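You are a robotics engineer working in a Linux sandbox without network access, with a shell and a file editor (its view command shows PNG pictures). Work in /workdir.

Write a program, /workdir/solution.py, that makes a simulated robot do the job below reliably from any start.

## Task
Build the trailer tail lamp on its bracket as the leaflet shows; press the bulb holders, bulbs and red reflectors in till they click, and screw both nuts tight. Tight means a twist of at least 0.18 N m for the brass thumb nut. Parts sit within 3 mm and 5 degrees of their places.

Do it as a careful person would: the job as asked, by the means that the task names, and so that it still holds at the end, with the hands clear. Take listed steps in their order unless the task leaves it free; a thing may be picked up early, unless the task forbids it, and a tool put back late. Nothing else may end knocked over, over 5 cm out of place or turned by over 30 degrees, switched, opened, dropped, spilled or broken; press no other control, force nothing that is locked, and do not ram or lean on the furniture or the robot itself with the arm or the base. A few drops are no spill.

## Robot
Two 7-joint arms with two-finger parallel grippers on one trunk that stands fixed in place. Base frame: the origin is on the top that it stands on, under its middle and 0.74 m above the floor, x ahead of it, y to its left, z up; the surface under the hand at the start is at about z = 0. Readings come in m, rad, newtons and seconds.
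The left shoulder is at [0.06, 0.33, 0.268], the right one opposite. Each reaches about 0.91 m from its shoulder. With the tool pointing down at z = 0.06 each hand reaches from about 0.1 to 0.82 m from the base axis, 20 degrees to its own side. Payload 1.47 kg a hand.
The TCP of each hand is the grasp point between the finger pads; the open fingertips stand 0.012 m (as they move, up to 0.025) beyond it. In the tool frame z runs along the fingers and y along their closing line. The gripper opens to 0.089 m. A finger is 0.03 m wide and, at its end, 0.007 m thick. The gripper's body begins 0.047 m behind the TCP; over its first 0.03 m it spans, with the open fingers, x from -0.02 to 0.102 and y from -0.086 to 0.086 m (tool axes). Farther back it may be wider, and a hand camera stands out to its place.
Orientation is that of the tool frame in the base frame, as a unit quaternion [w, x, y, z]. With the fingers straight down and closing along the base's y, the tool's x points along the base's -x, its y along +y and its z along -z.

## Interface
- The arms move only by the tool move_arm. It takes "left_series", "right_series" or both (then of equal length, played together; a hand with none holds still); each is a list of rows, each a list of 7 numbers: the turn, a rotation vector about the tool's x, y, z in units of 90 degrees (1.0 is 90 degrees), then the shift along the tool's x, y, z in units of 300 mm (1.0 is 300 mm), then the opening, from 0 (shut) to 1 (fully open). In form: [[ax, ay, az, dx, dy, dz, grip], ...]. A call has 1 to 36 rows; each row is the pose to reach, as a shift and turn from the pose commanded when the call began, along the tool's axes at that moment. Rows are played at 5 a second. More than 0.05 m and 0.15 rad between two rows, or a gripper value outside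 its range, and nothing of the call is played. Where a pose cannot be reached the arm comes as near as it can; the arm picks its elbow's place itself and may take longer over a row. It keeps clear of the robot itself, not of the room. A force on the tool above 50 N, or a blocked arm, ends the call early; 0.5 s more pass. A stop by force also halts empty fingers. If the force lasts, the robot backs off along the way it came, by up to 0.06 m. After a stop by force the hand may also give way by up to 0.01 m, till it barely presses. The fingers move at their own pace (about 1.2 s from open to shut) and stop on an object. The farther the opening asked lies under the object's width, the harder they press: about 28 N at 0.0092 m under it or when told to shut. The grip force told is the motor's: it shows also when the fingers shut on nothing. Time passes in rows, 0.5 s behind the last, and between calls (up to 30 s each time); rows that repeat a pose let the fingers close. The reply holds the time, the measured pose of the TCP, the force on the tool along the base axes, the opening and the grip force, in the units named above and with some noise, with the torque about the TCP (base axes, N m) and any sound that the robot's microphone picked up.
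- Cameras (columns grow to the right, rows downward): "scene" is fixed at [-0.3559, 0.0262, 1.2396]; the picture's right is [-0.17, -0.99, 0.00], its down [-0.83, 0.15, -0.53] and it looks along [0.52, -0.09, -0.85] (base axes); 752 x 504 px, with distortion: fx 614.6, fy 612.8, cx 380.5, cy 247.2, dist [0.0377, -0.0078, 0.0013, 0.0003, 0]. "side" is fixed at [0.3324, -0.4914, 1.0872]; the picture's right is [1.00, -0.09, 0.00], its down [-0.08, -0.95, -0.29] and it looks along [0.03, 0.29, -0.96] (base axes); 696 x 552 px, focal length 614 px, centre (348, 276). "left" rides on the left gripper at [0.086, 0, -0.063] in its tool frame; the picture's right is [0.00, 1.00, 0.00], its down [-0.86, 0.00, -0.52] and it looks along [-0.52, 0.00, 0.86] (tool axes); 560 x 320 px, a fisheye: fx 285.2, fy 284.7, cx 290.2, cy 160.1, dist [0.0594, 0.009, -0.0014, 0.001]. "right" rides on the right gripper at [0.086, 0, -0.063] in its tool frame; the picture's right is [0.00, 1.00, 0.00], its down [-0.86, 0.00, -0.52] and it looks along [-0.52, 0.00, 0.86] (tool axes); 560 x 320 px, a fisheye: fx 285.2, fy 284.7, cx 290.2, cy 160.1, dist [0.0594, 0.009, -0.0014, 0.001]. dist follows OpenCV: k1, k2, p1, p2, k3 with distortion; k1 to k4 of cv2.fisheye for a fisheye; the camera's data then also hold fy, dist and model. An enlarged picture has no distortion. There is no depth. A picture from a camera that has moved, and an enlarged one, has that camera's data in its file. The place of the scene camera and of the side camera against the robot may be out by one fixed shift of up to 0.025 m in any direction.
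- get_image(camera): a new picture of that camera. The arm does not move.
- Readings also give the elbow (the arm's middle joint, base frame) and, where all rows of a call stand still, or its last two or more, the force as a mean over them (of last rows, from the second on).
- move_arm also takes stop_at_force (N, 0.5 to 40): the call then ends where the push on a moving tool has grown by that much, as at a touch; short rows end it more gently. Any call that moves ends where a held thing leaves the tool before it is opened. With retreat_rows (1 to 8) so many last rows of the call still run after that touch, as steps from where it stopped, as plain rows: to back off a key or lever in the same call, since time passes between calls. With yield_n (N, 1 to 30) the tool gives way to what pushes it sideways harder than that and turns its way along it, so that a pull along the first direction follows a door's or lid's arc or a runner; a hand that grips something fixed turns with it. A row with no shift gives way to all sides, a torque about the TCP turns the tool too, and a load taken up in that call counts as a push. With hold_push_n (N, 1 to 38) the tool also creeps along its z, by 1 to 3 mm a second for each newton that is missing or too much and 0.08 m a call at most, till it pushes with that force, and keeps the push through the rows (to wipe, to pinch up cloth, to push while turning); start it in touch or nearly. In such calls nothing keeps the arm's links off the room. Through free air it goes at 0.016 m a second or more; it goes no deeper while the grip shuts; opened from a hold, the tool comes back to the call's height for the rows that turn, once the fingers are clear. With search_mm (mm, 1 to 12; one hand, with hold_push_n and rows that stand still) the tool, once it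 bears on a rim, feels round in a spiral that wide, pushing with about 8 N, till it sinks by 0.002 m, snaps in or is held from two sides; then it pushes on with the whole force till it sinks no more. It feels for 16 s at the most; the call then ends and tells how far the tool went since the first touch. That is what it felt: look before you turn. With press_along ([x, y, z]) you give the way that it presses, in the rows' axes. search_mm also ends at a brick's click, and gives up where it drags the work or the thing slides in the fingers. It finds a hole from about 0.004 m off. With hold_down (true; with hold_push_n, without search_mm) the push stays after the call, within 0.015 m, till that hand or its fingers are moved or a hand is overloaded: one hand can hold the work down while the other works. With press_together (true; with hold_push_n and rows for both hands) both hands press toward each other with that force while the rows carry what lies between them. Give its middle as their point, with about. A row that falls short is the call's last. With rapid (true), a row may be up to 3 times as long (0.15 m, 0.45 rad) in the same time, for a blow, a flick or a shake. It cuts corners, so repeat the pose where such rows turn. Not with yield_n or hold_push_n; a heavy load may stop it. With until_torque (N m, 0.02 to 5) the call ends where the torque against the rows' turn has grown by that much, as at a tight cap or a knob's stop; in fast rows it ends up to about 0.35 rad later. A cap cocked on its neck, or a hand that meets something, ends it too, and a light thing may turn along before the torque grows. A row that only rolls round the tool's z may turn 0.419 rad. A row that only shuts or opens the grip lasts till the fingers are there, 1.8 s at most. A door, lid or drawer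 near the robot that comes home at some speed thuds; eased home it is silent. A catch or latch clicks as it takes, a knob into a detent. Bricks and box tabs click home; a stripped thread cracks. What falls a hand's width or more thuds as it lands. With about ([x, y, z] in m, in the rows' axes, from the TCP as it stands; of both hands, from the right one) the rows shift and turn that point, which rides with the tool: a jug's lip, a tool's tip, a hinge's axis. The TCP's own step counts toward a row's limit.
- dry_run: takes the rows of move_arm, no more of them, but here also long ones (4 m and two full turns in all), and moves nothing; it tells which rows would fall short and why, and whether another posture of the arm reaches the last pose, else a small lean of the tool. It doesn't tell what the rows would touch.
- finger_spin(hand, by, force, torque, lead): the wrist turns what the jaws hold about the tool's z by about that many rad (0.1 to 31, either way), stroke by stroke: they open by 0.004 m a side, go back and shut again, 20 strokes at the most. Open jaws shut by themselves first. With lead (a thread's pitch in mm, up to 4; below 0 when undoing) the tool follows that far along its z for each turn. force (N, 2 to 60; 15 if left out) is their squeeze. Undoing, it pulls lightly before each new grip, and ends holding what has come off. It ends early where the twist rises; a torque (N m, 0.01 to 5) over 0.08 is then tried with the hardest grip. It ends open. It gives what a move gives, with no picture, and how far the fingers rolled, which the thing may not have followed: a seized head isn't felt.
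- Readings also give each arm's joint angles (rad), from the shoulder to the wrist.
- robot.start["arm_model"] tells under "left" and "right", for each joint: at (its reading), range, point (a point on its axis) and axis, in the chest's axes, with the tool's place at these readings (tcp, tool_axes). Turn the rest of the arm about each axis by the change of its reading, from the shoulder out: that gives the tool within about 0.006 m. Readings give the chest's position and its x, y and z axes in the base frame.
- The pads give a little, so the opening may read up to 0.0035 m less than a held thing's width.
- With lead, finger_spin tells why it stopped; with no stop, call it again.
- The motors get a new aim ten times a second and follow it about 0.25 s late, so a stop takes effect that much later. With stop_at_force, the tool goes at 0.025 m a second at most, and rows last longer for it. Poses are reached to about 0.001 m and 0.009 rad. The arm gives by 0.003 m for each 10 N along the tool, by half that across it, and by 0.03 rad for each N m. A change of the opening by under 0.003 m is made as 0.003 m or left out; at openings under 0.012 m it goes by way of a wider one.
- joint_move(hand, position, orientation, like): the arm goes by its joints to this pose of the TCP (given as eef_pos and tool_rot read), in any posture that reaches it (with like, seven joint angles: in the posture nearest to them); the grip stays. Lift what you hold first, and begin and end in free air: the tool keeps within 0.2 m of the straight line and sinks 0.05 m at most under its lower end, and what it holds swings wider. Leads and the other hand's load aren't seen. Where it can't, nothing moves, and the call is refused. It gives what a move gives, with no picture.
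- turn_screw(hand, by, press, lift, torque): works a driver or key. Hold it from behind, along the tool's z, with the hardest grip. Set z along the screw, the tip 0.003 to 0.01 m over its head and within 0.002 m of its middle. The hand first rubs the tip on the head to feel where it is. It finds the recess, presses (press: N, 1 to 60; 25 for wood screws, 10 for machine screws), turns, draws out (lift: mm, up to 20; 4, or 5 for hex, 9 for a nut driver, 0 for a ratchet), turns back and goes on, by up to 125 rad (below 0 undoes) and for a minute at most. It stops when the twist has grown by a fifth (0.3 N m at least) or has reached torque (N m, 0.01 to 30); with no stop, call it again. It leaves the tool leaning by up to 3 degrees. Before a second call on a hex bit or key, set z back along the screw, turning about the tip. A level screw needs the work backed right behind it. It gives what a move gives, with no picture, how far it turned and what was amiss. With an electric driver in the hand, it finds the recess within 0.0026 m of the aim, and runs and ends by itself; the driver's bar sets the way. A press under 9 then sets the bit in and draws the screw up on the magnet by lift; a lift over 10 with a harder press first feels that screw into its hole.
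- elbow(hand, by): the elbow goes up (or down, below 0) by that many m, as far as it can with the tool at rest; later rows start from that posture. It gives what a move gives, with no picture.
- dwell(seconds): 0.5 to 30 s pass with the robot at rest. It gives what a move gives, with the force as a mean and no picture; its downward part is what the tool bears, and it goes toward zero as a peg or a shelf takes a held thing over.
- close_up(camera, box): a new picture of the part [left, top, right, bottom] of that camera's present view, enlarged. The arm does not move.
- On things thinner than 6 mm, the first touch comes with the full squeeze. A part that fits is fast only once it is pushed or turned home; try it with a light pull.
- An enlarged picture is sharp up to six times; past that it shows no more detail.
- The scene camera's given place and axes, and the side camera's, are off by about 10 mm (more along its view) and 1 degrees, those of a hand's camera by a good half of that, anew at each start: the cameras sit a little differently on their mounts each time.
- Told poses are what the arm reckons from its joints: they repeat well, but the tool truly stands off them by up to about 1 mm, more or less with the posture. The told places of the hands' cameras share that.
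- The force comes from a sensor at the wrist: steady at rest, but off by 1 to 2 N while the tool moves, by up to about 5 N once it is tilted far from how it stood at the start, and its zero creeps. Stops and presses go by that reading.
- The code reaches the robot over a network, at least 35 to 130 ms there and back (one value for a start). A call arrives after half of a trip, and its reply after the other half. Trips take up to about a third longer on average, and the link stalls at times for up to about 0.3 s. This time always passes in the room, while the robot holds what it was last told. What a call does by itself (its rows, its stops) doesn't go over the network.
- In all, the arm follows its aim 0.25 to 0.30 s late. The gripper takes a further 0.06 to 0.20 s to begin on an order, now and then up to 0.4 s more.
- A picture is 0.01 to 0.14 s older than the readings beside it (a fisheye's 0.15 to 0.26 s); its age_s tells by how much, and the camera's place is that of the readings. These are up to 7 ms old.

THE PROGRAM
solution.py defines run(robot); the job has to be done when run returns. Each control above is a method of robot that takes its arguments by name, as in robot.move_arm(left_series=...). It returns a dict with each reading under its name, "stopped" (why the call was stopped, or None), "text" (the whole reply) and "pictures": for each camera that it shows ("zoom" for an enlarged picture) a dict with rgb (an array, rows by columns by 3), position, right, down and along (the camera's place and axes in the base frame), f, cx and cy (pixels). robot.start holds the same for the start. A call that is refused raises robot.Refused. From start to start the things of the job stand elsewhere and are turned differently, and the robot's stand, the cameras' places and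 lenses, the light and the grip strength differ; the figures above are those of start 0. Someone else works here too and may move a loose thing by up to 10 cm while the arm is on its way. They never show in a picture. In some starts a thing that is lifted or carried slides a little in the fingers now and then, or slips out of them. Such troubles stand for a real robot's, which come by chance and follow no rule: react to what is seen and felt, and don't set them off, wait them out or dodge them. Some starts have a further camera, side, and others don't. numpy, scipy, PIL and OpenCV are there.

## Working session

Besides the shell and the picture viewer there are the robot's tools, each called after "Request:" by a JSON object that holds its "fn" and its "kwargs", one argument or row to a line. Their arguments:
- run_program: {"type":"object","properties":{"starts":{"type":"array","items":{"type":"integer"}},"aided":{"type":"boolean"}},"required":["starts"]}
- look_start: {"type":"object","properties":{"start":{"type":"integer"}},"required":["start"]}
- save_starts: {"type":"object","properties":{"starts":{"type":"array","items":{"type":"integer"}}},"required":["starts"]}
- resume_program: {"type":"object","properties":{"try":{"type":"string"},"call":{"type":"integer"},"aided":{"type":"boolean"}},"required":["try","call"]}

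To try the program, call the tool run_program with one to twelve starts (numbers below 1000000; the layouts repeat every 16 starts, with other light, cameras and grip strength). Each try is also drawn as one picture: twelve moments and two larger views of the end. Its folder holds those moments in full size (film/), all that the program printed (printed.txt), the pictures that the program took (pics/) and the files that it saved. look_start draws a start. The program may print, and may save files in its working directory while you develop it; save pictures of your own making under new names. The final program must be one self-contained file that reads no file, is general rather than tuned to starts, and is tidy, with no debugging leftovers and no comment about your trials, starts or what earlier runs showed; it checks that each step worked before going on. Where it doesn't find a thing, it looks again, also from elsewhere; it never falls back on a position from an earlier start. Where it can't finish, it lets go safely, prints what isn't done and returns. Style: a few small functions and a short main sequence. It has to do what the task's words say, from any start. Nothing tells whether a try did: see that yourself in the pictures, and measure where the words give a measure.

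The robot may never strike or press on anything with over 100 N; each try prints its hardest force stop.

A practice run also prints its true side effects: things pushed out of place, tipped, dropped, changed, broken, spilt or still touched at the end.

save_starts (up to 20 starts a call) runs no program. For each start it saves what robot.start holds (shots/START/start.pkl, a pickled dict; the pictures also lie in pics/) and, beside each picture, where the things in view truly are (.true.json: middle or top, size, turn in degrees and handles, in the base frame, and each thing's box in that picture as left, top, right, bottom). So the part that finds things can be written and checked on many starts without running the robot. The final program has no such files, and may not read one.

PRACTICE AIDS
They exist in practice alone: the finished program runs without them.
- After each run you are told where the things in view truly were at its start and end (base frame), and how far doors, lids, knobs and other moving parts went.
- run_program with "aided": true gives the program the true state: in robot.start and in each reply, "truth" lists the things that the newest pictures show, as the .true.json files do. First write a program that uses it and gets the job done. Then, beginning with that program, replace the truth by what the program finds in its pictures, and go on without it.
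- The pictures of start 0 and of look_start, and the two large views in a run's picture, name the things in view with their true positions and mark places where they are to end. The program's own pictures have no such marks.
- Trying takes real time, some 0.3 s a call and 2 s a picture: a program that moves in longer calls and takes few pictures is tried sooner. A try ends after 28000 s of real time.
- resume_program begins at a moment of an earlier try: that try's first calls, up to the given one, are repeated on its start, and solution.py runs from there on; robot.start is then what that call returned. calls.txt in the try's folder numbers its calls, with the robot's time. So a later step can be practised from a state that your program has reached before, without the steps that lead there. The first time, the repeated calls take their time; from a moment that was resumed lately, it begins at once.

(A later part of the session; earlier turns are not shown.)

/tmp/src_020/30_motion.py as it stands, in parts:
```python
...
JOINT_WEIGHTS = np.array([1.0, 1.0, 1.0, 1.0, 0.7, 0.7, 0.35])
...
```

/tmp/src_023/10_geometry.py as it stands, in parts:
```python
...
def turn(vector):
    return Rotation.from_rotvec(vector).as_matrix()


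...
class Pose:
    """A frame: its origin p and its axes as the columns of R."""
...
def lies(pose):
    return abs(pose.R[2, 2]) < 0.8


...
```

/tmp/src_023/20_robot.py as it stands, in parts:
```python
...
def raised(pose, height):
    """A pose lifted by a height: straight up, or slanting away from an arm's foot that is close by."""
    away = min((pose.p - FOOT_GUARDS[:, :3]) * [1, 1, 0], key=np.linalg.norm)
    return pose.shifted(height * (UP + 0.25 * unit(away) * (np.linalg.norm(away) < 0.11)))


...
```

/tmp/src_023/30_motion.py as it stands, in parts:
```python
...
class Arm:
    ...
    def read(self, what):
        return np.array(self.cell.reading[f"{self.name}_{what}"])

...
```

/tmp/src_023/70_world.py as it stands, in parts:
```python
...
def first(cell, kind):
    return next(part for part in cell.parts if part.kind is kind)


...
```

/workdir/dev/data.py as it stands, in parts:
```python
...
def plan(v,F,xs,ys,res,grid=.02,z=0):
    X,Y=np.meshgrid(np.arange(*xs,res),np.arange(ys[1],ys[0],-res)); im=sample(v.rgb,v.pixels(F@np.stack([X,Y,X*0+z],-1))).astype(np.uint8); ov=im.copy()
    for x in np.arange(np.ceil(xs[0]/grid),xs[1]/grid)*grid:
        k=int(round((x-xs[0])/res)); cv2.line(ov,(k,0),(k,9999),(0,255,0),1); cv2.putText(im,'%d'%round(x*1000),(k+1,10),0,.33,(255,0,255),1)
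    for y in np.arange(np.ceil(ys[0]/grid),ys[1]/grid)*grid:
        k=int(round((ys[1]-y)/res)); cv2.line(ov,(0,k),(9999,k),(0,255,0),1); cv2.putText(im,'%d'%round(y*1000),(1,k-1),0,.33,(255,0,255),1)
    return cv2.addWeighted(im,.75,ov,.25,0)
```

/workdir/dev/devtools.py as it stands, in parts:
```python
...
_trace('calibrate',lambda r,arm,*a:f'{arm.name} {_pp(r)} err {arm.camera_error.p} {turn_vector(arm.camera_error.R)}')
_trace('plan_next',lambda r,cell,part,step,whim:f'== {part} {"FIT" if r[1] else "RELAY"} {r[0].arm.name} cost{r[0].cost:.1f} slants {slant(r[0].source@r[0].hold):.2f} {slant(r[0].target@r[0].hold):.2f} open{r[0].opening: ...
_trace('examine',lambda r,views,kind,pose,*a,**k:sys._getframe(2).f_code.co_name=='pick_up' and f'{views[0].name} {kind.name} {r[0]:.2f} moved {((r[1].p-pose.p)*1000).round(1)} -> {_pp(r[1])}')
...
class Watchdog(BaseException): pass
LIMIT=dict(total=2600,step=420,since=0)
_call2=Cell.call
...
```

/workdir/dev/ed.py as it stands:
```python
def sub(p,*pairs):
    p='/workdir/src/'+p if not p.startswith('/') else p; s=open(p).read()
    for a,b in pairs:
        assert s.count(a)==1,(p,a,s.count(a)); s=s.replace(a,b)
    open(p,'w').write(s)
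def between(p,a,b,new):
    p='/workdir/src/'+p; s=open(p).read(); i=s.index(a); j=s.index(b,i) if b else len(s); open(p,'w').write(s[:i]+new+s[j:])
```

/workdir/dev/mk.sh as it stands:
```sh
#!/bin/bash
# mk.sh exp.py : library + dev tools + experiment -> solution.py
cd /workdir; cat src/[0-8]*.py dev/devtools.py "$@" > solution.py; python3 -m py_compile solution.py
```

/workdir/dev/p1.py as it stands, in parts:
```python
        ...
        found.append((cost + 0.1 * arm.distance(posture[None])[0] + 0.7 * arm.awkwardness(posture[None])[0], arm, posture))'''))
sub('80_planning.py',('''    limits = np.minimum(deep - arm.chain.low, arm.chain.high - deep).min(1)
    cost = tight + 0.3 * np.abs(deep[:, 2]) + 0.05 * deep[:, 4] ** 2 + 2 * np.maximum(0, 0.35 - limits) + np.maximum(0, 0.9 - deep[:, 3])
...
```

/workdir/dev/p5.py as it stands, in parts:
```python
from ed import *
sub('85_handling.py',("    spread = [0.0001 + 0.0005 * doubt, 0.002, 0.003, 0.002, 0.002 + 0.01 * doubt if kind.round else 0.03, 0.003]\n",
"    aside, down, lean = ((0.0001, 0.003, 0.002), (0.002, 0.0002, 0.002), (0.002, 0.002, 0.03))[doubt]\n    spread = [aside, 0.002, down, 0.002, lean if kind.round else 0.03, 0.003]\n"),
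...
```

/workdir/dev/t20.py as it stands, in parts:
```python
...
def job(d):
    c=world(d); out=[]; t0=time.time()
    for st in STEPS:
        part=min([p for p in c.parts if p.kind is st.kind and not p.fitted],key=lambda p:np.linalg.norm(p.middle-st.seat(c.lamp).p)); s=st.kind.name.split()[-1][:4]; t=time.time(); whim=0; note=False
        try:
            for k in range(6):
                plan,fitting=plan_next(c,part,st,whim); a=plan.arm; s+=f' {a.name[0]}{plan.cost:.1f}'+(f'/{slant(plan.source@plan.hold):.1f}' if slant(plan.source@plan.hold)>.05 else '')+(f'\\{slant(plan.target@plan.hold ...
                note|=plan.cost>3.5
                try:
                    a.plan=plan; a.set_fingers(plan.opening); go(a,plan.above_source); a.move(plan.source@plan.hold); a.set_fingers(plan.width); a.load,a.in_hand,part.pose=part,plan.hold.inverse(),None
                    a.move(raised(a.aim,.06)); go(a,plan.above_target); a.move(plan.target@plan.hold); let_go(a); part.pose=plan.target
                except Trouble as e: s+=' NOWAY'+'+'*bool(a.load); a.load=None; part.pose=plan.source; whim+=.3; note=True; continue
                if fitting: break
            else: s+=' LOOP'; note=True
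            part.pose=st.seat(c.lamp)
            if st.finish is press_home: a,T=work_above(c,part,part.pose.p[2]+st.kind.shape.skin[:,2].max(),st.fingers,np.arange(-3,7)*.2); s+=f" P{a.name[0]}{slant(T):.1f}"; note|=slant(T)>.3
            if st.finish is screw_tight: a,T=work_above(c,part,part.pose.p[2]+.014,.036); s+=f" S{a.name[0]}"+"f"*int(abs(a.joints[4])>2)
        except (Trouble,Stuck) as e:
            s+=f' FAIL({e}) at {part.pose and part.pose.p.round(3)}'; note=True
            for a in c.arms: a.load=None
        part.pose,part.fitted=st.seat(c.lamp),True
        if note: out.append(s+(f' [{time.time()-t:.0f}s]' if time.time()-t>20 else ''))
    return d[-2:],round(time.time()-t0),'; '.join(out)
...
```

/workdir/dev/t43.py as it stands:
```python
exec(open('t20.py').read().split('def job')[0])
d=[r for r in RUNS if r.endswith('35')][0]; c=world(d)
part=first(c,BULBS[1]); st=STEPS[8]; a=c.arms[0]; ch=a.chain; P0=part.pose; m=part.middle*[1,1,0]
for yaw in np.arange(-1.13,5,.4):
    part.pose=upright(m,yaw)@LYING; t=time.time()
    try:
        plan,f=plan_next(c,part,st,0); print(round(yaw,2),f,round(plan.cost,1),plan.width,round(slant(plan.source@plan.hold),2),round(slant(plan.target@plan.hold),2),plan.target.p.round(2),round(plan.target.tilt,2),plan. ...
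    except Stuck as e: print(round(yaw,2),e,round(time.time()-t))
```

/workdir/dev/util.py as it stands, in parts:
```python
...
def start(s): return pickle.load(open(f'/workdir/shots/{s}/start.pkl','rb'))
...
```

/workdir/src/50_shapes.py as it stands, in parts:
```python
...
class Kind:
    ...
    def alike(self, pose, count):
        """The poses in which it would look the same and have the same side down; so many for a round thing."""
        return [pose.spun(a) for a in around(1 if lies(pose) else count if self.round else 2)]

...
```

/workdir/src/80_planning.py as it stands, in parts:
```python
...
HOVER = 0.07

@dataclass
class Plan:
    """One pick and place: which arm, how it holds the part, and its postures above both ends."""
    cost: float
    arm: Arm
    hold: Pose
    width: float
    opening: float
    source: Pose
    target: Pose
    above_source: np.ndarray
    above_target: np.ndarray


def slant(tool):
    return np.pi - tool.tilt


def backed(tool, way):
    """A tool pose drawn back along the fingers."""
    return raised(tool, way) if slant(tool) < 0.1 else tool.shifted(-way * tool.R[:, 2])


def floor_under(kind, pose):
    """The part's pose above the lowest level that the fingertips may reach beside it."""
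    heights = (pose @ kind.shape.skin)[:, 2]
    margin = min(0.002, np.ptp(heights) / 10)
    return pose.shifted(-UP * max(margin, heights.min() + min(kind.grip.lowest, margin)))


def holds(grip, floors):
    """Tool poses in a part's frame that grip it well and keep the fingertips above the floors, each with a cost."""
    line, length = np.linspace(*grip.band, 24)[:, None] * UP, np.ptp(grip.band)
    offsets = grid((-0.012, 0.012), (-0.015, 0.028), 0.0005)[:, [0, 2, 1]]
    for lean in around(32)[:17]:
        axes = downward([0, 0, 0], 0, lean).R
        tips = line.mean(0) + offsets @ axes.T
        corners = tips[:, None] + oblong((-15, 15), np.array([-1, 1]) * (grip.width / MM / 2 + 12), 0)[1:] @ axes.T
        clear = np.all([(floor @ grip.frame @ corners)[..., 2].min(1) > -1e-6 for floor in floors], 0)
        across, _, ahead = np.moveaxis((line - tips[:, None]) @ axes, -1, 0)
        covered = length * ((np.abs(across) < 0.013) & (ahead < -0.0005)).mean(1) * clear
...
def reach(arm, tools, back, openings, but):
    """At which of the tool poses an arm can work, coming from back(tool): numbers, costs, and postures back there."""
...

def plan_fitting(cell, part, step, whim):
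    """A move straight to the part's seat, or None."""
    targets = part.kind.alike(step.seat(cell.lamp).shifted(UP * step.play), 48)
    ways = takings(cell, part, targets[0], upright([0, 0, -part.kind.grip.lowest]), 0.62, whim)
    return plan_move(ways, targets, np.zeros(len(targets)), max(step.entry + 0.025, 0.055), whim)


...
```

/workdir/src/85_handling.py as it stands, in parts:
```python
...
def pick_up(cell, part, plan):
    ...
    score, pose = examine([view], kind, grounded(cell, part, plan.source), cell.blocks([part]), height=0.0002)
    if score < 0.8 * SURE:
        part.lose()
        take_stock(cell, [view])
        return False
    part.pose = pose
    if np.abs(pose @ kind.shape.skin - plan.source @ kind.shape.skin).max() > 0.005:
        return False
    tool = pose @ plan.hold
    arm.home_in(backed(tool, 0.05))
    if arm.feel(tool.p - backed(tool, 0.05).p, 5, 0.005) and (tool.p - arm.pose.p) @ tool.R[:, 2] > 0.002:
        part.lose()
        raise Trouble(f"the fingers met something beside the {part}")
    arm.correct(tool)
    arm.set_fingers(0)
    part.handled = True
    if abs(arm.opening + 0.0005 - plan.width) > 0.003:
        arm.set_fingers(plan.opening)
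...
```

```bash
cd /workdir/dev; export OMP_NUM_THREADS=1 OPENBLAS_NUM_THREADS=1; cat > /tmp/p2.py <<'E'
exec(open('/workdir/dev/ed.py').read())
between('80_planning.py','@dataclass\nclass Plan:','def slant(','')
between('80_planning.py','@dataclass\nclass Taking:','def plan_fitting(','''@dataclass
class Taking:
    """One way for an arm to take a part: the tool in the part's frame as the fingers close (grab), and after (hold)."""
    cost: float
    arm: Arm
    part: Part
    grab: Pose
    hold: Pose
    width: float
    opening: float

    @cached_property
    def approaches(self):
        """The poses of the part that the arm can take it in, with costs and the postures to come from."""
        sources = self.part.kind.alike(self.part.pose, 24)
        tools = [source @ self.grab for source in sources]
        numbers, costs, postures = reach(self.arm, tools, lambda tool: backed(tool, HOVER), (self.opening, self.width), [self.part])
        return [sources[k] for k in numbers], costs, postures


@dataclass
class Plan(Taking):
    """One pick and place: the part's poses at both ends, and the arm's postures above them."""
    source: Pose
    target: Pose
    above_source: np.ndarray
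    above_target: np.ndarray


def grips(part):
    """Grips for a part, each with a cost. One that lies may be taken aslant, as the fingers turn it straight."""
    kind = part.kind
    yield 0.0, kind.grip, np.zeros(3)
    if kind.round and lies(part.pose):
        for skew, roll in ((0, 0.2), (0, -0.2), (0.2, 0), (-0.2, 0), (0.35, 0), (-0.35, 0), (0.5, 0), (-0.5, 0)):
            yield 0.5 + 3 * abs(roll) + 12 * skew ** 2, kind.grip, np.array([skew, 0, roll])
        if kind.spare_grip:
            yield 1.5, kind.spare_grip, np.zeros(3)


def takings(cell, part, stance, floor, steepest, whim):
    """The ways to take a part so that it can be put down in a stance, the best first."""
    shape, found = part.kind.shape, []
    for extra, grip, twist in grips(part):
        aslant = Pose(shape.middle, turn(twist)) @ Pose(-shape.middle)
        pose, room = part.pose @ aslant, grip.width + 0.8 * np.ptp(shape.skin[:, 2]) * abs(twist[0])
        for cost, hold in holds(grip, [floor_under(part.kind, pose), floor]):
            slants = slant(pose @ hold), slant(stance @ hold)
            if slants[0] < 1.25 and slants[1] < steepest:
                cost += extra + slants[0] ** 2 + (1.25 * slants[1] / steepest) ** 2
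                found += [Taking(cost + narrow + 0.3 * arm.resting + whim * cell.random.random(), arm, part, aslant @ hold, hold, grip.width, room + play)
                          for narrow, play in ((0.0, 0.018), (0.7, 0.009)) for arm in cell.arms]
    return sorted(found, key=lambda taking: taking.cost)


def plan_move(ways, targets, extra, rise, whim):
    """The best way to bring a part to one of the target poses, or None."""
    best = None
    for way in ways:
        if best and way.cost > best.cost - 0.25:
            break
        (sources, taking, start), arm, random = way.approaches, way.arm, way.arm.cell.random
        if sources:
            tools = [target @ way.hold for target in targets]
            k, placing, end = reach(arm, tools, lambda tool: raised(tool, rise), (way.width + 0.009,), [way.part])
            total = way.cost + taking[:, None] + placing + extra[k] + 0.06 * np.linalg.norm((start[:, None] - end) * JOINT_WEIGHTS, axis=2)
            total += whim * random.random((len(sources), 1)) + whim * random.random(len(k))
            if len(k) and (not best or total.min() < best.cost):
                a, b = np.unravel_index(np.argmin(total), total.shape)
                best = Plan(total[a, b], arm, way.part, way.grab, way.hold, way.width, way.opening, sources[a], targets[k[b]], start[a], end[b])
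    return best


''')
sub('85_handling.py',('tool = pose @ plan.hold\n    arm.home_in','tool = pose @ plan.grab\n    arm.home_in'))
E
python3 /tmp/p2.py; sed -i 's/a.move(plan.source@plan.hold)/a.move(plan.source@plan.grab)/' t20.py; sed -i 's/plan.width,round/plan.width,round(plan.opening,3),turn_vector(plan.grab.R@plan.hold.R.T).round(2),round/' t43.py;  timeout 550 python3 t43.py
```

```text
-1.13 False 4.2 0.019 0.044 [-0.2 -0.   0. ] 0.79 0.79 [0.58 0.18 0.01] 1.57 [ 0.06  1.08  0.    1.03  0.97  0.72 -1.53] 23
-0.73 False 2.9 0.019 0.037 [0. 0. 0.] 0.79 0.79 [0.58 0.18 0.01] 1.57 [ 0.13  0.98  0.    1.23  1.06  0.47 -1.46] 19
-0.33 False 3.3 0.019 0.044 [ 0.2  0.  -0. ] 0.59 0.59 [0.58 0.18 0.01] 1.57 [0.18 0.99 0.   1.15 0.44 0.47 2.45] 21
0.07 False 6.0 0.019 0.054 [ 0.5 -0.   0. ] 0.59 0.59 [0.58 0.18 0.01] 1.57 [0.19 0.98 0.   1.2  0.33 0.41 2.64] 32
0.47 no arm can take the red bulb from where it lies 29
0.87 False 4.9 0.043000000000000003 0.061 [0. 0. 0.] 0.59 0.59 [0.58 0.16 0.01] 1.57 [-0.14  1.1   0.5   1.07 -0.13  0.55  2.53] 25
1.27 no arm can take the red bulb from where it lies 29
1.67 False 6.6 0.019 0.054 [-0.5  0.   0. ] 0.98 0.59 [ 0.57  0.17 -0.  ] 0.0 [-0.01  1.06  0.    1.14  1.32  0.79 -1.91] 10
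2.07 False 3.5 0.019 0.037 [0. 0. 0.] 0.98 0.59 [ 0.57  0.17 -0.  ] 0.0 [-0.28  1.21  0.5   1.    0.71  0.73 -1.73] 5
2.47 False 3.0 0.019 0.037 [0. 0. 0.] 0.59 0.98 [ 0.57  0.17 -0.  ] 0.0 [0.14 0.98 0.   1.15 0.56 0.56 2.2 ] 7
2.87 False 4.3 0.019 0.044 [ 0.2 -0.  -0. ] 0.59 0.98 [ 0.57  0.17 -0.  ] 0.0 [0.19 0.93 0.   1.27 0.41 0.4  2.52] 7
3.27 False 9.9 0.019 0.054 [ 0.5 -0.   0. ] 0.39 1.18 [ 0.57  0.17 -0.  ] 0.0 [0.19 1.03 0.   0.98 0.1  0.74 2.9 ] 10
3.67 False 6.8 0.043000000000000003 0.061 [0. 0. 0.] 0.98 0.98 [0.58 0.16 0.01] 1.57 [-0.49  1.4   1.    1.06 -0.03  0.58 -1.38] 30
4.07 False 4.3 0.043000000000000003 0.061 [0. 0. 0.] 0.59 0.59 [0.58 0.15 0.01] 1.57 [0.15 1.02 0.   1.09 0.52 0.56 2.28] 23
4.47 no arm can take the red bulb from where it lies 26
4.87 False 6.6 0.019 0.054 [-0.5 -0.  -0. ] 0.79 0.79 [0.58 0.18 0.01] 1.57 [ 0.07  1.06  0.    1.06  0.98  0.69 -1.52] 29
```

```bash
cd /workdir/dev; export OMP_NUM_THREADS=1 OPENBLAS_NUM_THREADS=1; timeout 560 python3 t20.py 35 41; sed -i 's/LIMIT=dict(total=2600,step=420/LIMIT=dict(total=3400,step=560/' devtools.py; sed -i 's/open{r\[0\].opening:.3f}/open{r[0].opening:.3f} twist{turn_vector(r[0].grab.R@r[0].hold.R.T).round(2)}/' devtools.py; ./mk.sh; python3 -m pyflakes ../solution.py 2>/dev/null | head
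```

```text
   mock: falls short [0.1889 0.3913 0.0888]
35 90 bulb l4.0/0.8\0.8 l2.2/0.6\1.0 l0.1 Pl0.0 [29s]
41 79 bulb l4.2/1.0\0.6 l0.2 Pl0.0
```

Request:
{"fn": "run_program", "kwargs": {
  "starts": [64,65,67,70,68,73,75,76,77,78,79,74]
}}

```text
start 64: the program ran to its end; ended at 1643 s after 777 calls; force stops 0; side effects: none; picture: runs/023_start64/film.png
truly, at the start (base frame, m): blue lamp gasket middle [0.244, -0.003, 0.014], turned 45.0 degrees; black lamp cover middle [0.494, -0.444, 0.017], turned 46.0 degrees; chrome reflector cup middle [0.558, -0.513, 0.013], turned 77.0 degrees; orange lamp lens middle [0.296, -0.3, 0.019], turned -13.0 degrees; chrome reflector cup middle [0.709, -0.322, 0.013], turned 171.0 degrees; red lamp lens middle [0.617, -0.46, 0.019], turned 41.0 degrees; chrome reflector cup middle [0.58, -0.246, 0.013], turned 93.0 degrees; white lamp lens middle [0.718, -0.504, 0.019], turned -156.0 degrees; nylon washer middle [0.14, 0.082, 0.02], turned -41.0 degrees; nylon washer middle [0.178, 0.049, 0.02], turned -41.0 degrees; orange bulb holder middle [0.061, -0.223, 0.014], turned 153.0 degrees; orange lamp bulb middle [0.178, -0.163, 0.009], turned -148.0 degrees; red bulb holder middle [0.448, -0.063, 0.014], turned -76.0 degrees; red lamp bulb middle [0.207, -0.327, 0.009], turned -140.0 degrees; white bulb holder middle [-0.03, 0.078, 0.014], turned -9.0 degrees; white lamp bulb middle [0.255, -0.208, 0.01], turned 18.0 degrees
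truly, at the end (base frame, m): blue lamp gasket middle [0.404, -0.163, 0.016], turned -45.0 degrees; black lamp cover middle [0.403, -0.163, 0.035], turned 135.0 degrees; chrome reflector cup middle [0.447, -0.206, 0.031], turned 114.0 degrees; orange lamp lens middle [0.359, -0.119, 0.057], turned 2.0 degrees; chrome reflector cup middle [0.403, -0.163, 0.031], turned -169.0 degrees; red lamp lens middle [0.403, -0.163, 0.057], turned 79.0 degrees; chrome reflector cup middle [0.359, -0.119, 0.031], turned 123.0 degrees; white lamp lens middle [0.447, -0.207, 0.057], turned -125.0 degrees; nylon washer middle [0.488, -0.248, 0.053], turned -110.0 degrees; nylon washer middle [0.318, -0.078, 0.053], turned -72.0 degrees; orange bulb holder middle [0.359, -0.119, 0.018], turned 131.0 degrees; orange lamp bulb middle [0.359, -0.119, 0.042], turned 107.0 degrees; red bulb holder middle [0.403, -0.163, 0.018], turned -109.0 degrees; red lamp bulb middle [0.403, -0.163, 0.042], turned 60.0 degrees; white bulb holder middle [0.447, -0.206, 0.018], turned -8.0 degrees; white lamp bulb middle [0.447, -0.206, 0.042], turned -47.0 degrees
the fingers did not close on the red holder; trying again
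the right arm cannot get there; trying again
The lamp is built.

start 65: the program ran to its end; ended at 37 s after 23 calls; force stops 0; side effects: none; picture: runs/023_start65/film.png
truly, at the start (base frame, m): blue lamp gasket middle [0.202, -0.024, 0.014], turned 4.0 degrees; black lamp cover middle [0.22, -0.475, 0.017], turned 0.0 degrees; chrome reflector cup middle [0.328, -0.393, 0.013], turned 112.0 degrees; orange lamp lens middle [0.197, -0.566, 0.019], turned -3.0 degrees; chrome reflector cup middle [0.058, -0.668, 0.013], turned -103.0 degrees; red lamp lens middle [-0.039, -0.39, 0.019], turned 48.0 degrees; chrome reflector cup middle [0.401, -0.653, 0.013], turned -56.0 degrees; white lamp lens middle [0.234, -0.692, 0.019], turned -89.0 degrees; nylon washer middle [0.094, 0.118, 0.02], turned -94.0 degrees; nylon washer middle [0.091, 0.068, 0.02], turned -94.0 degrees; orange bulb holder middle [-0.044, -0.188, 0.014], turned 79.0 degrees; orange lamp bulb middle [0.215, 0.114, 0.01], turned -80.0 degrees; red bulb holder middle [0.363, 0.118, 0.014], turned -74.0 degrees; red lamp bulb middle [0.153, -0.155, 0.013], turned -139.0 degrees; white bulb holder middle [0.327, -0.182, 0.014], turned 162.0 degrees; white lamp bulb middle [-0.077, 0.066, 0.009], turned 175.0 degrees
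truly, at the end (base frame, m): blue lamp gasket middle [0.202, -0.024, 0.014], turned 4.0 degrees; black lamp cover middle [0.22, -0.475, 0.017], turned 0.0 degrees; chrome reflector cup middle [0.328, -0.393, 0.013], turned 112.0 degrees; orange lamp lens middle [0.197, -0.566, 0.019], turned -3.0 degrees; chrome reflector cup middle [0.058, -0.668, 0.013], turned -103.0 degrees; red lamp lens middle [-0.039, -0.39, 0.019], turned 48.0 degrees; chrome reflector cup middle [0.401, -0.653, 0.013], turned -56.0 degrees; white lamp lens middle [0.234, -0.692, 0.019], turned -89.0 degrees; nylon washer middle [0.094, 0.118, 0.02], turned -94.0 degrees; nylon washer middle [0.091, 0.068, 0.02], turned -94.0 degrees; orange bulb holder middle [-0.044, -0.188, 0.014], turned 79.0 degrees; orange lamp bulb middle [0.215, 0.114, 0.01], turned -80.0 degrees; red bulb holder middle [0.363, 0.118, 0.014], turned -74.0 degrees; red lamp bulb middle [0.153, -0.155, 0.013], turned -139.0 degrees; white bulb holder middle [0.327, -0.182, 0.014], turned 162.0 degrees; white lamp bulb middle [-0.077, 0.066, 0.009], turned 175.0 degrees
Stopped: the left arm cannot get there. Not fitted: gasket, orange holder, red holder, white holder, cup, cup, cup, orange bulb, red bulb, white bulb, orange lens, red lens, white lens, cover, washer, washer, nut, nut, reflector, reflector.

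start 67: the program ran to its end; ended at 108 s after 74 calls; force stops 0; side effects: none; picture: runs/023_start67/film.png
truly, at the start (base frame, m): blue lamp gasket middle [0.582, 0.318, 0.014], turned -45.0 degrees; black lamp cover middle [0.21, 0.079, 0.017], turned -46.0 degrees; chrome reflector cup middle [-0.001, 0.177, 0.013], turned 22.0 degrees; orange lamp lens middle [0.205, 0.277, 0.019], turned 161.0 degrees; chrome reflector cup middle [0.463, 0.039, 0.013], turned -133.0 degrees; red lamp lens middle [0.162, -0.023, 0.019], turned 134.0 degrees; chrome reflector cup middle [0.318, -0.289, 0.013], turned -135.0 degrees; white lamp lens middle [0.105, -0.191, 0.019], turned 100.0 degrees; nylon washer middle [0.573, 0.502, 0.02], turned -135.0 degrees; nylon washer middle [0.537, 0.467, 0.02], turned -135.0 degrees; orange bulb holder middle [0.845, 0.335, 0.014], turned 18.0 degrees; orange lamp bulb middle [0.361, 0.453, 0.01], turned -36.0 degrees; red bulb holder middle [0.314, 0.234, 0.014], turned -40.0 degrees; red lamp bulb middle [0.876, 0.15, 0.009], turned -65.0 degrees; white bulb holder middle [0.482, 0.491, 0.014], turned 152.0 degrees; white lamp bulb middle [0.71, 0.373, 0.009], turned -167.0 degrees
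truly, at the end (base frame, m): blue lamp gasket middle [0.582, 0.318, 0.014], turned -45.0 degrees; black lamp cover middle [0.21, 0.079, 0.017], turned -46.0 degrees; chrome reflector cup middle [-0.001, 0.177, 0.013], turned 22.0 degrees; orange lamp lens middle [0.205, 0.277, 0.019], turned 161.0 degrees; chrome reflector cup middle [0.463, 0.039, 0.013], turned -133.0 degrees; red lamp lens middle [0.162, -0.023, 0.019], turned 134.0 degrees; chrome reflector cup middle [0.318, -0.289, 0.013], turned -135.0 degrees; white lamp lens middle [0.105, -0.191, 0.019], turned 100.0 degrees; nylon washer middle [0.573, 0.502, 0.02], turned -135.0 degrees; nylon washer middle [0.537, 0.467, 0.02], turned -135.0 degrees; orange bulb holder middle [0.845, 0.335, 0.014], turned 18.0 degrees; orange lamp bulb middle [0.361, 0.453, 0.01], turned -36.0 degrees; red bulb holder middle [0.314, 0.234, 0.014], turned -40.0 degrees; red lamp bulb middle [0.876, 0.15, 0.009], turned -65.0 degrees; white bulb holder middle [0.482, 0.491, 0.014], turned 152.0 degrees; white lamp bulb middle [0.71, 0.373, 0.009], turned -167.0 degrees
Stopped: the left camera does not agree with itself on the bracket. Not fitted: gasket, orange holder, red holder, white holder, cup, cup, cup, orange bulb, red bulb, white bulb, orange lens, red lens, white lens, cover, washer, washer, nut, nut, reflector, reflector.

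start 70: the program ran to its end; ended at 2121 s after 956 calls; force stops 0; side effects: none; picture: runs/023_start70/film.png
truly, at the start (base frame, m): blue lamp gasket middle [0.238, -0.023, 0.014], turned 1.0 degrees; black lamp cover middle [0.118, -0.449, 0.017], turned 2.0 degrees; chrome reflector cup middle [0.299, -0.198, 0.013], turned -103.0 degrees; orange lamp lens middle [0.31, -0.399, 0.019], turned 67.0 degrees; chrome reflector cup middle [0.068, -0.667, 0.013], turned 67.0 degrees; red lamp lens middle [-0.013, -0.228, 0.019], turned -156.0 degrees; chrome reflector cup middle [0.302, -0.649, 0.013], turned 15.0 degrees; white lamp lens middle [0.082, -0.576, 0.019], turned -90.0 degrees; nylon washer middle [0.111, 0.105, 0.02], turned -94.0 degrees; nylon washer middle [0.108, 0.056, 0.02], turned -94.0 degrees; orange bulb holder middle [0.233, 0.082, 0.014], turned 115.0 degrees; orange lamp bulb middle [0.098, -0.109, 0.01], turned 113.0 degrees; red bulb holder middle [0.4, 0.142, 0.014], turned 7.0 degrees; red lamp bulb middle [-0.015, -0.131, 0.009], turned 157.0 degrees; white bulb holder middle [0.054, -0.111, 0.014], turned -13.0 degrees; white lamp bulb middle [0.16, -0.267, 0.013], turned 27.0 degrees
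truly, at the end (base frame, m): blue lamp gasket middle [0.221, -0.25, 0.016], turned 90.0 degrees; black lamp cover middle [0.221, -0.251, 0.035], turned -90.0 degrees; chrome reflector cup middle [0.22, -0.188, 0.031], turned -112.0 degrees; orange lamp lens middle [0.22, -0.188, 0.057], turned -52.0 degrees; chrome reflector cup middle [0.22, -0.313, 0.031], turned 60.0 degrees; red lamp lens middle [0.22, -0.25, 0.057], turned 91.0 degrees; chrome reflector cup middle [0.22, -0.25, 0.031], turned -23.0 degrees; white lamp lens middle [0.22, -0.312, 0.057], turned -90.0 degrees; nylon washer middle [0.221, -0.37, 0.053], turned 60.0 degrees; nylon washer middle [0.221, -0.13, 0.053], turned -88.0 degrees; orange bulb holder middle [0.22, -0.188, 0.018], turned 64.0 degrees; orange lamp bulb middle [0.22, -0.188, 0.042], turned -156.0 degrees; red bulb holder middle [0.22, -0.25, 0.018], turned -38.0 degrees; red lamp bulb middle [0.22, -0.25, 0.042], turned -143.0 degrees; white bulb holder middle [0.22, -0.312, 0.018], turned 62.0 degrees; white lamp bulb middle [0.22, -0.312, 0.042], turned 143.0 degrees
the fingers did not close on the orange holder; trying again
no arm can work above the white holder; trying again
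WATCHDOG

start 68: the program did not end by itself; ended at 100 s after 65 calls; force stops 0; side effects: none; picture: runs/023_start68/film.png
truly, at the start (base frame, m): blue lamp gasket middle [0.362, 0.428, 0.014], turned 2.0 degrees; black lamp cover middle [0.473, -0.127, 0.017], turned -92.0 degrees; chrome reflector cup middle [0.102, -0.241, 0.013], turned 105.0 degrees; orange lamp lens middle [0.224, -0.049, 0.019], turned -153.0 degrees; chrome reflector cup middle [0.192, -0.16, 0.013], turned -156.0 degrees; red lamp lens middle [0.189, 0.051, 0.019], turned -163.0 degrees; chrome reflector cup middle [0.479, 0.213, 0.013], turned -67.0 degrees; white lamp lens middle [0.36, -0.186, 0.019], turned 15.0 degrees; nylon washer middle [0.25, 0.56, 0.02], turned -90.0 degrees; nylon washer middle [0.25, 0.51, 0.02], turned -90.0 degrees; orange bulb holder middle [0.238, 0.325, 0.014], turned 149.0 degrees; orange lamp bulb middle [0.383, 0.637, 0.01], turned 99.0 degrees; red bulb holder middle [0.503, 0.675, 0.014], turned 163.0 degrees; red lamp bulb middle [0.448, 0.562, 0.009], turned -4.0 degrees; white bulb holder middle [0.353, 0.59, 0.014], turned -16.0 degrees; white lamp bulb middle [0.142, 0.501, 0.009], turned 152.0 degrees
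truly, at the end (base frame, m): blue lamp gasket middle [0.362, 0.428, 0.014], turned 2.0 degrees; black lamp cover middle [0.473, -0.127, 0.017], turned -92.0 degrees; chrome reflector cup middle [0.102, -0.241, 0.013], turned 105.0 degrees; orange lamp lens middle [0.224, -0.049, 0.019], turned -153.0 degrees; chrome reflector cup middle [0.192, -0.16, 0.013], turned -156.0 degrees; red lamp lens middle [0.189, 0.051, 0.019], turned -163.0 degrees; chrome reflector cup middle [0.479, 0.213, 0.013], turned -67.0 degrees; white lamp lens middle [0.36, -0.186, 0.019], turned 15.0 degrees; nylon washer middle [0.25, 0.56, 0.02], turned -90.0 degrees; nylon washer middle [0.25, 0.51, 0.02], turned -90.0 degrees; orange bulb holder middle [0.238, 0.325, 0.014], turned 149.0 degrees; orange lamp bulb middle [0.383, 0.637, 0.01], turned 99.0 degrees; red bulb holder middle [0.503, 0.675, 0.014], turned 163.0 degrees; red lamp bulb middle [0.448, 0.562, 0.009], turned -4.0 degrees; white bulb holder middle [0.353, 0.59, 0.014], turned -16.0 degrees; white lamp bulb middle [0.142, 0.501, 0.009], turned 152.0 degrees

start 73: the program did not end by itself; ended at 1010 s after 580 calls; force stops 0; side effects: none; picture: runs/023_start73/film.png
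truly, at the start (base frame, m): blue lamp gasket middle [0.32, 0.175, 0.014], turned 0.0 degrees; black lamp cover middle [0.137, -0.058, 0.017], turned 107.0 degrees; chrome reflector cup middle [0.314, -0.286, 0.013], turned -91.0 degrees; orange lamp lens middle [0.151, -0.416, 0.019], turned 113.0 degrees; chrome reflector cup middle [0.173, -0.289, 0.013], turned -92.0 degrees; red lamp lens middle [0.415, -0.168, 0.019], turned -171.0 degrees; chrome reflector cup middle [0.417, -0.291, 0.013], turned 180.0 degrees; white lamp lens middle [0.448, -0.427, 0.019], turned 82.0 degrees; nylon washer middle [0.24, 0.345, 0.02], turned -74.0 degrees; nylon washer middle [0.253, 0.296, 0.02], turned -74.0 degrees; orange bulb holder middle [0.443, 0.233, 0.014], turned 175.0 degrees; orange lamp bulb middle [0.173, 0.409, 0.01], turned -136.0 degrees; red bulb holder middle [0.508, 0.352, 0.014], turned 37.0 degrees; red lamp bulb middle [0.323, 0.44, 0.009], turned 11.0 degrees; white bulb holder middle [0.406, 0.1, 0.014], turned -8.0 degrees; white lamp bulb middle [0.428, 0.021, 0.009], turned 95.0 degrees
truly, at the end (base frame, m): blue lamp gasket middle [0.32, -0.05, 0.016], turned -90.0 degrees; black lamp cover middle [0.32, -0.05, 0.035], turned 90.0 degrees; chrome reflector cup middle [0.32, 0.011, 0.031], turned -76.0 degrees; orange lamp lens middle [0.32, 0.011, 0.057], turned 83.0 degrees; chrome reflector cup middle [0.32, -0.112, 0.031], turned -166.0 degrees; red lamp lens middle [0.32, -0.05, 0.057], turned -150.0 degrees; chrome reflector cup middle [0.32, -0.05, 0.031], turned -173.0 degrees; white lamp lens middle [0.32, -0.112, 0.057], turned 135.0 degrees; nylon washer middle [0.32, -0.171, 0.053], turned -26.0 degrees; nylon washer middle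 [0.32, 0.069, 0.053], turned -86.0 degrees; orange bulb holder middle [0.32, 0.012, 0.018], turned 174.0 degrees; orange lamp bulb middle [0.32, 0.012, 0.042], turned -101.0 degrees; red bulb holder middle [0.32, -0.05, 0.018], turned -22.0 degrees; red lamp bulb middle [0.32, -0.05, 0.042], turned -22.0 degrees; white bulb holder middle [0.32, -0.112, 0.018], turned -31.0 degrees; white lamp bulb middle [0.32, -0.111, 0.042], turned -102.0 degrees
the nut slipped out of the fingers; trying again

start 75: the program ran to its end; ended at 1590 s after 752 calls; force stops 0; side effects: none; picture: runs/023_start75/film.png
truly, at the start (base frame, m): blue lamp gasket middle [0.315, 0.184, 0.014], turned -1.0 degrees; black lamp cover middle [0.436, -0.229, 0.017], turned -97.0 degrees; chrome reflector cup middle [0.104, -0.094, 0.013], turned 136.0 degrees; orange lamp lens middle [0.132, -0.252, 0.019], turned 85.0 degrees; chrome reflector cup middle [0.322, -0.385, 0.013], turned -166.0 degrees; red lamp lens middle [0.217, -0.328, 0.019], turned -152.0 degrees; chrome reflector cup middle [0.367, -0.493, 0.013], turned -156.0 degrees; white lamp lens middle [0.134, -0.49, 0.019], turned -115.0 degrees; nylon washer middle [0.176, 0.329, 0.02], turned -101.0 degrees; nylon washer middle [0.167, 0.28, 0.02], turned -101.0 degrees; orange bulb holder middle [0.532, 0.232, 0.014], turned -110.0 degrees; orange lamp bulb middle [0.456, 0.082, 0.009], turned -169.0 degrees; red bulb holder middle [0.28, 0.307, 0.014], turned -165.0 degrees; red lamp bulb middle [0.313, 0.13, 0.01], turned 161.0 degrees; white bulb holder middle [0.438, -0.003, 0.014], turned 180.0 degrees; white lamp bulb middle [0.326, 0.373, 0.009], turned 161.0 degrees
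truly, at the end (base frame, m): blue lamp gasket middle [0.32, -0.05, 0.016], turned 90.0 degrees; black lamp cover middle [0.319, -0.05, 0.035], turned -90.0 degrees; chrome reflector cup middle [0.32, 0.012, 0.031], turned 167.0 degrees; orange lamp lens middle [0.32, 0.012, 0.057], turned 25.0 degrees; chrome reflector cup middle [0.32, -0.05, 0.031], turned 0.0 degrees; red lamp lens middle [0.32, -0.05, 0.057], turned 156.0 degrees; chrome reflector cup middle [0.32, -0.112, 0.031], turned -96.0 degrees; white lamp lens middle [0.32, -0.112, 0.057], turned 87.0 degrees; nylon washer middle [0.319, -0.17, 0.053], turned -74.0 degrees; nylon washer middle [0.32, 0.07, 0.053], turned -56.0 degrees; orange bulb holder middle [0.32, 0.012, 0.019], turned -147.0 degrees; orange lamp bulb middle [0.319, 0.011, 0.042], turned 111.0 degrees; red bulb holder middle [0.32, -0.05, 0.018], turned 172.0 degrees; red lamp bulb middle [0.32, -0.05, 0.042], turned 121.0 degrees; white bulb holder middle [0.32, -0.112, 0.018], turned 179.0 degrees; white lamp bulb middle [0.32, -0.112, 0.042], turned -16.0 degrees
The lamp is built.

start 76: the program ran to its end; ended at 112 s after 69 calls; force stops 0; side effects: none; picture: runs/023_start76/film.png
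truly, at the start (base frame, m): blue lamp gasket middle [0.562, 0.322, 0.014], turned -45.0 degrees; black lamp cover middle [0.27, -0.015, 0.017], turned -45.0 degrees; chrome reflector cup middle [-0.066, 0.115, 0.013], turned 120.0 degrees; orange lamp lens middle [-0.014, -0.143, 0.019], turned -97.0 degrees; chrome reflector cup middle [0.16, -0.016, 0.013], turned 40.0 degrees; red lamp lens middle [0.372, -0.202, 0.019], turned -40.0 degrees; chrome reflector cup middle [0.191, 0.262, 0.013], turned 5.0 degrees; white lamp lens middle [0.263, -0.124, 0.019], turned 7.0 degrees; nylon washer middle [0.604, 0.488, 0.02], turned -136.0 degrees; nylon washer middle [0.567, 0.454, 0.02], turned -136.0 degrees; orange bulb holder middle [0.675, 0.387, 0.014], turned 6.0 degrees; orange lamp bulb middle [0.234, 0.312, 0.009], turned -142.0 degrees; red bulb holder middle [0.545, 0.525, 0.014], turned 172.0 degrees; red lamp bulb middle [0.403, 0.362, 0.009], turned 57.0 degrees; white bulb holder middle [0.391, 0.575, 0.014], turned -74.0 degrees; white lamp bulb middle [0.491, 0.297, 0.013], turned -65.0 degrees
truly, at the end (base frame, m): blue lamp gasket middle [0.562, 0.322, 0.014], turned -45.0 degrees; black lamp cover middle [0.27, -0.015, 0.017], turned -45.0 degrees; chrome reflector cup middle [-0.066, 0.115, 0.013], turned 120.0 degrees; orange lamp lens middle [-0.014, -0.143, 0.019], turned -97.0 degrees; chrome reflector cup middle [0.16, -0.016, 0.013], turned 40.0 degrees; red lamp lens middle [0.372, -0.202, 0.019], turned -40.0 degrees; chrome reflector cup middle [0.191, 0.262, 0.013], turned 5.0 degrees; white lamp lens middle [0.263, -0.124, 0.019], turned 7.0 degrees; nylon washer middle [0.604, 0.488, 0.02], turned -136.0 degrees; nylon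 washer middle [0.567, 0.454, 0.02], turned -136.0 degrees; orange bulb holder middle [0.675, 0.387, 0.014], turned 6.0 degrees; orange lamp bulb middle [0.234, 0.312, 0.009], turned -142.0 degrees; red bulb holder middle [0.545, 0.525, 0.014], turned 172.0 degrees; red lamp bulb middle [0.403, 0.362, 0.009], turned 57.0 degrees; white bulb holder middle [0.391, 0.575, 0.014], turned -74.0 degrees; white lamp bulb middle [0.491, 0.297, 0.013], turned -65.0 degrees
Stopped: the left camera does not agree with itself on the bracket. Not fitted: gasket, orange holder, red holder, white holder, cup, cup, cup, orange bulb, red bulb, white bulb, orange lens, red lens, white lens, cover, washer, washer, nut, nut, reflector, reflector.

start 77: the program ran to its end; ended at 1683 s after 763 calls; force stops 0; side effects: none; picture: runs/023_start77/film.png
truly, at the start (base frame, m): blue lamp gasket middle [0.287, 0.433, 0.014], turned 1.0 degrees; black lamp cover middle [0.477, 0.127, 0.017], turned 85.0 degrees; chrome reflector cup middle [0.63, -0.143, 0.013], turned 127.0 degrees; orange lamp lens middle [0.491, -0.267, 0.019], turned -143.0 degrees; chrome reflector cup middle [0.466, -0.13, 0.013], turned 150.0 degrees; red lamp lens middle [0.184, 0.123, 0.019], turned 163.0 degrees; chrome reflector cup middle [0.226, -0.33, 0.013], turned 84.0 degrees; white lamp lens middle [0.106, -0.063, 0.019], turned 67.0 degrees; nylon washer middle [0.331, 0.594, 0.02], turned -104.0 degrees; nylon washer middle [0.32, 0.546, 0.02], turned -104.0 degrees; orange bulb holder middle [0.451, 0.657, 0.014], turned -55.0 degrees; orange lamp bulb middle [0.509, 0.599, 0.009], turned 69.0 degrees; red bulb holder middle [0.209, 0.209, 0.014], turned 153.0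 degrees; red lamp bulb middle [0.304, 0.288, 0.013], turned 51.0 degrees; white bulb holder middle [0.606, 0.52, 0.014], turned -142.0 degrees; white lamp bulb middle [0.252, 0.34, 0.009], turned -118.0 degrees
truly, at the end (base frame, m): blue lamp gasket middle [0.37, 0.199, 0.016], turned -90.0 degrees; black lamp cover middle [0.37, 0.199, 0.035], turned 90.0 degrees; chrome reflector cup middle [0.371, 0.2, 0.031], turned 172.0 degrees; orange lamp lens middle [0.37, 0.262, 0.057], turned -91.0 degrees; chrome reflector cup middle [0.37, 0.261, 0.031], turned -171.0 degrees; red lamp lens middle [0.371, 0.2, 0.057], turned 150.0 degrees; chrome reflector cup middle [0.37, 0.138, 0.031], turned 77.0 degrees; white lamp lens middle [0.37, 0.137, 0.057], turned -31.0 degrees; nylon washer middle [0.37, 0.079, 0.053], turned 173.0 degrees; nylon washer middle [0.37, 0.32, 0.053], turned -150.0 degrees; orange bulb holder middle [0.37, 0.262, 0.018], turned -107.0 degrees; orange lamp bulb middle [0.37, 0.262, 0.042], turned 171.0 degrees; red bulb holder middle [0.37, 0.2, 0.018], turned 167.0 degrees; red lamp bulb middle [0.37, 0.2, 0.042], turned 99.0 degrees; white bulb holder middle [0.37, 0.138, 0.018], turned 168.0 degrees; white lamp bulb middle [0.37, 0.138, 0.042], turned -160.0 degrees
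the fingers did not close on the red holder; trying again
The lamp is built.

start 78: the program ran to its end; ended at 1554 s after 737 calls; force stops 0; side effects: none; picture: runs/023_start78/film.png
truly, at the start (base frame, m): blue lamp gasket middle [0.36, 0.159, 0.014], turned -1.0 degrees; black lamp cover middle [0.477, -0.161, 0.017], turned 90.0 degrees; chrome reflector cup middle [0.213, -0.291, 0.013], turned -85.0 degrees; orange lamp lens middle [0.177, -0.191, 0.019], turned 24.0 degrees; chrome reflector cup middle [0.35, -0.27, 0.013], turned -75.0 degrees; red lamp lens middle [0.585, -0.325, 0.019], turned 169.0 degrees; chrome reflector cup middle [0.232, -0.441, 0.013], turned 133.0 degrees; white lamp lens middle [0.468, -0.478, 0.019], turned -59.0 degrees; nylon washer middle [0.316, 0.327, 0.02], turned -107.0 degrees; nylon washer middle [0.301, 0.279, 0.02], turned -107.0 degrees; orange bulb holder middle [0.143, 0.273, 0.014], turned -116.0 degrees; orange lamp bulb middle [0.376, 0.444, 0.009], turned 22.0 degrees; red bulb holder middle [0.581, 0.23, 0.014], turned 165.0 degrees; red lamp bulb middle [0.208, 0.033, 0.009], turned -92.0 degrees; white bulb holder middle [0.54, 0.347, 0.014], turned 2.0 degrees; white lamp bulb middle [0.124, 0.218, 0.009], turned -138.0 degrees
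truly, at the end (base frame, m): blue lamp gasket middle [0.371, -0.05, 0.016], turned -90.0 degrees; black lamp cover middle [0.37, -0.051, 0.035], turned 90.0 degrees; chrome reflector cup middle [0.371, -0.05, 0.031], turned -107.0 degrees; orange lamp lens middle [0.37, 0.012, 0.057], turned 54.0 degrees; chrome reflector cup middle [0.369, 0.012, 0.031], turned -59.0 degrees; red lamp lens middle [0.37, -0.05, 0.057], turned -146.0 degrees; chrome reflector cup middle [0.37, -0.112, 0.031], turned -92.0 degrees; white lamp lens middle [0.37, -0.112, 0.057], turned -7.0 degrees; nylon washer middle [0.37, -0.17, 0.053], turned -153.0 degrees; nylon washer middle [0.37, 0.069, 0.053], turned -122.0 degrees; orange bulb holder middle [0.37, 0.012, 0.018], turned -78.0 degrees; orange lamp bulb middle [0.369, 0.013, 0.042], turned 31.0 degrees; red bulb holder middle [0.37, -0.05, 0.018], turned 127.0 degrees; red lamp bulb middle [0.37, -0.05, 0.042], turned 44.0 degrees; white bulb holder middle [0.37, -0.112, 0.018], turned -57.0 degrees; white lamp bulb middle [0.37, -0.112, 0.042], turned -37.0 degrees
The lamp is built.

start 79: the program ran to its end; ended at 1580 s after 734 calls; force stops 0; side effects: none; picture: runs/023_start79/film.png
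truly, at the start (base frame, m): blue lamp gasket middle [0.562, 0.322, 0.014], turned -45.0 degrees; black lamp cover middle [0.165, 0.07, 0.017], turned 142.0 degrees; chrome reflector cup middle [0.338, -0.044, 0.013], turned -12.0 degrees; orange lamp lens middle [-0.029, -0.111, 0.019], turned -157.0 degrees; chrome reflector cup middle [0.133, -0.084, 0.013], turned -49.0 degrees; red lamp lens middle [0.073, -0.165, 0.019], turned -12.0 degrees; chrome reflector cup middle [0.295, -0.14, 0.013], turned 147.0 degrees; white lamp lens middle [-0.012, 0.161, 0.019], turned 120.0 degrees; nylon washer middle [0.596, 0.463, 0.02], turned -123.0 degrees; nylon washer middle [0.569, 0.421, 0.02], turned -123.0 degrees; orange bulb holder middle [0.75, 0.371, 0.014], turned 151.0 degrees; orange lamp bulb middle [0.305, 0.426, 0.009], turned 70.0 degrees; red bulb holder middle [0.352, 0.328, 0.014], turned 78.0 degrees; red lamp bulb middle [0.364, 0.309, 0.009], turned 145.0 degrees; white bulb holder middle [0.394, 0.529, 0.014], turned -41.0 degrees; white lamp bulb middle [0.387, 0.444, 0.009], turned 30.0 degrees
truly, at the end (base frame, m): blue lamp gasket middle [0.403, 0.162, 0.016], turned -135.0 degrees; black lamp cover middle [0.404, 0.162, 0.035], turned -135.0 degrees; chrome reflector cup middle [0.446, 0.206, 0.031], turned 25.0 degrees; orange lamp lens middle [0.446, 0.207, 0.057], turned -81.0 degrees; chrome reflector cup middle [0.359, 0.119, 0.031], turned -4.0 degrees; red lamp lens middle [0.403, 0.162, 0.057], turned -34.0 degrees; chrome reflector cup middle [0.403, 0.162, 0.031], turned -179.0 degrees; white lamp lens middle [0.359, 0.119, 0.057], turned 8.0 degrees; nylon washer middle [0.318, 0.078, 0.053], turned 178.0 degrees; nylon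 washer middle [0.488, 0.247, 0.053], turned -143.0 degrees; orange bulb holder middle [0.447, 0.207, 0.018], turned 128.0 degrees; orange lamp bulb middle [0.446, 0.207, 0.042], turned 15.0 degrees; red bulb holder middle [0.403, 0.163, 0.018], turned 55.0 degrees; red lamp bulb middle [0.403, 0.163, 0.042], turned -93.0 degrees; white bulb holder middle [0.359, 0.119, 0.018], turned -108.0 degrees; white lamp bulb middle [0.358, 0.119, 0.042], turned 38.0 degrees
the right arm cannot get there; trying again
The lamp is built.

start 74: the program ran to its end; ended at 1588 s after 761 calls; force stops 0; side effects: none; picture: runs/023_start74/film.png
truly, at the start (base frame, m): blue lamp gasket middle [0.37, 0.175, 0.014], turned 0.0 degrees; black lamp cover middle [0.336, -0.309, 0.017], turned -177.0 degrees; chrome reflector cup middle [0.171, -0.026, 0.013], turned -166.0 degrees; orange lamp lens middle [0.227, -0.449, 0.019], turned -114.0 degrees; chrome reflector cup middle [0.481, -0.139, 0.013], turned 166.0 degrees; red lamp lens middle [0.368, -0.495, 0.019], turned 3.0 degrees; chrome reflector cup middle [0.582, -0.524, 0.013], turned -56.0 degrees; white lamp lens middle [0.578, -0.365, 0.019], turned -110.0 degrees; nylon washer middle [0.248, 0.342, 0.02], turned -97.0 degrees; nylon washer middle [0.242, 0.292, 0.02], turned -97.0 degrees; orange bulb holder middle [0.431, 0.348, 0.014], turned -82.0 degrees; orange lamp bulb middle [0.409, 0.28, 0.009], turned 151.0 degrees; red bulb holder middle [0.484, 0.322, 0.014], turned -28.0 degrees; red lamp bulb middle [0.392, 0.414, 0.009], turned -147.0 degrees; white bulb holder middle [0.123, 0.264, 0.014], turned 39.0 degrees; white lamp bulb middle [0.428, 0.038, 0.009], turned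 89.0 degrees
truly, at the end (base frame, m): blue lamp gasket middle [0.371, -0.05, 0.016], turned -90.0 degrees; black lamp cover middle [0.371, -0.05, 0.035], turned -90.0 degrees; chrome reflector cup middle [0.37, -0.05, 0.031], turned -143.0 degrees; orange lamp lens middle [0.37, 0.012, 0.057], turned 33.0 degrees; chrome reflector cup middle [0.37, 0.012, 0.031], turned 166.0 degrees; red lamp lens middle [0.371, -0.049, 0.057], turned 70.0 degrees; chrome reflector cup middle [0.37, -0.112, 0.031], turned -9.0 degrees; white lamp lens middle [0.371, -0.113, 0.057], turned -73.0 degrees; nylon washer middle [0.37, -0.17, 0.053], turned -158.0 degrees; nylon washer middle [0.37, 0.07, 0.053], turned -117.0 degrees; orange bulb holder middle [0.37, 0.012, 0.018], turned -114.0 degrees; orange lamp bulb middle [0.369, 0.013, 0.042], turned -43.0 degrees; red bulb holder middle [0.37, -0.05, 0.018], turned -79.0 degrees; red lamp bulb middle [0.37, -0.05, 0.042], turned 7.0 degrees; white bulb holder middle [0.37, -0.112, 0.018], turned 124.0 degrees; white lamp bulb middle [0.37, -0.112, 0.042], turned 70.0 degrees
the fingers did not close on the orange holder; trying again
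the nut slipped out of the fingers; trying again
The lamp is built.
```

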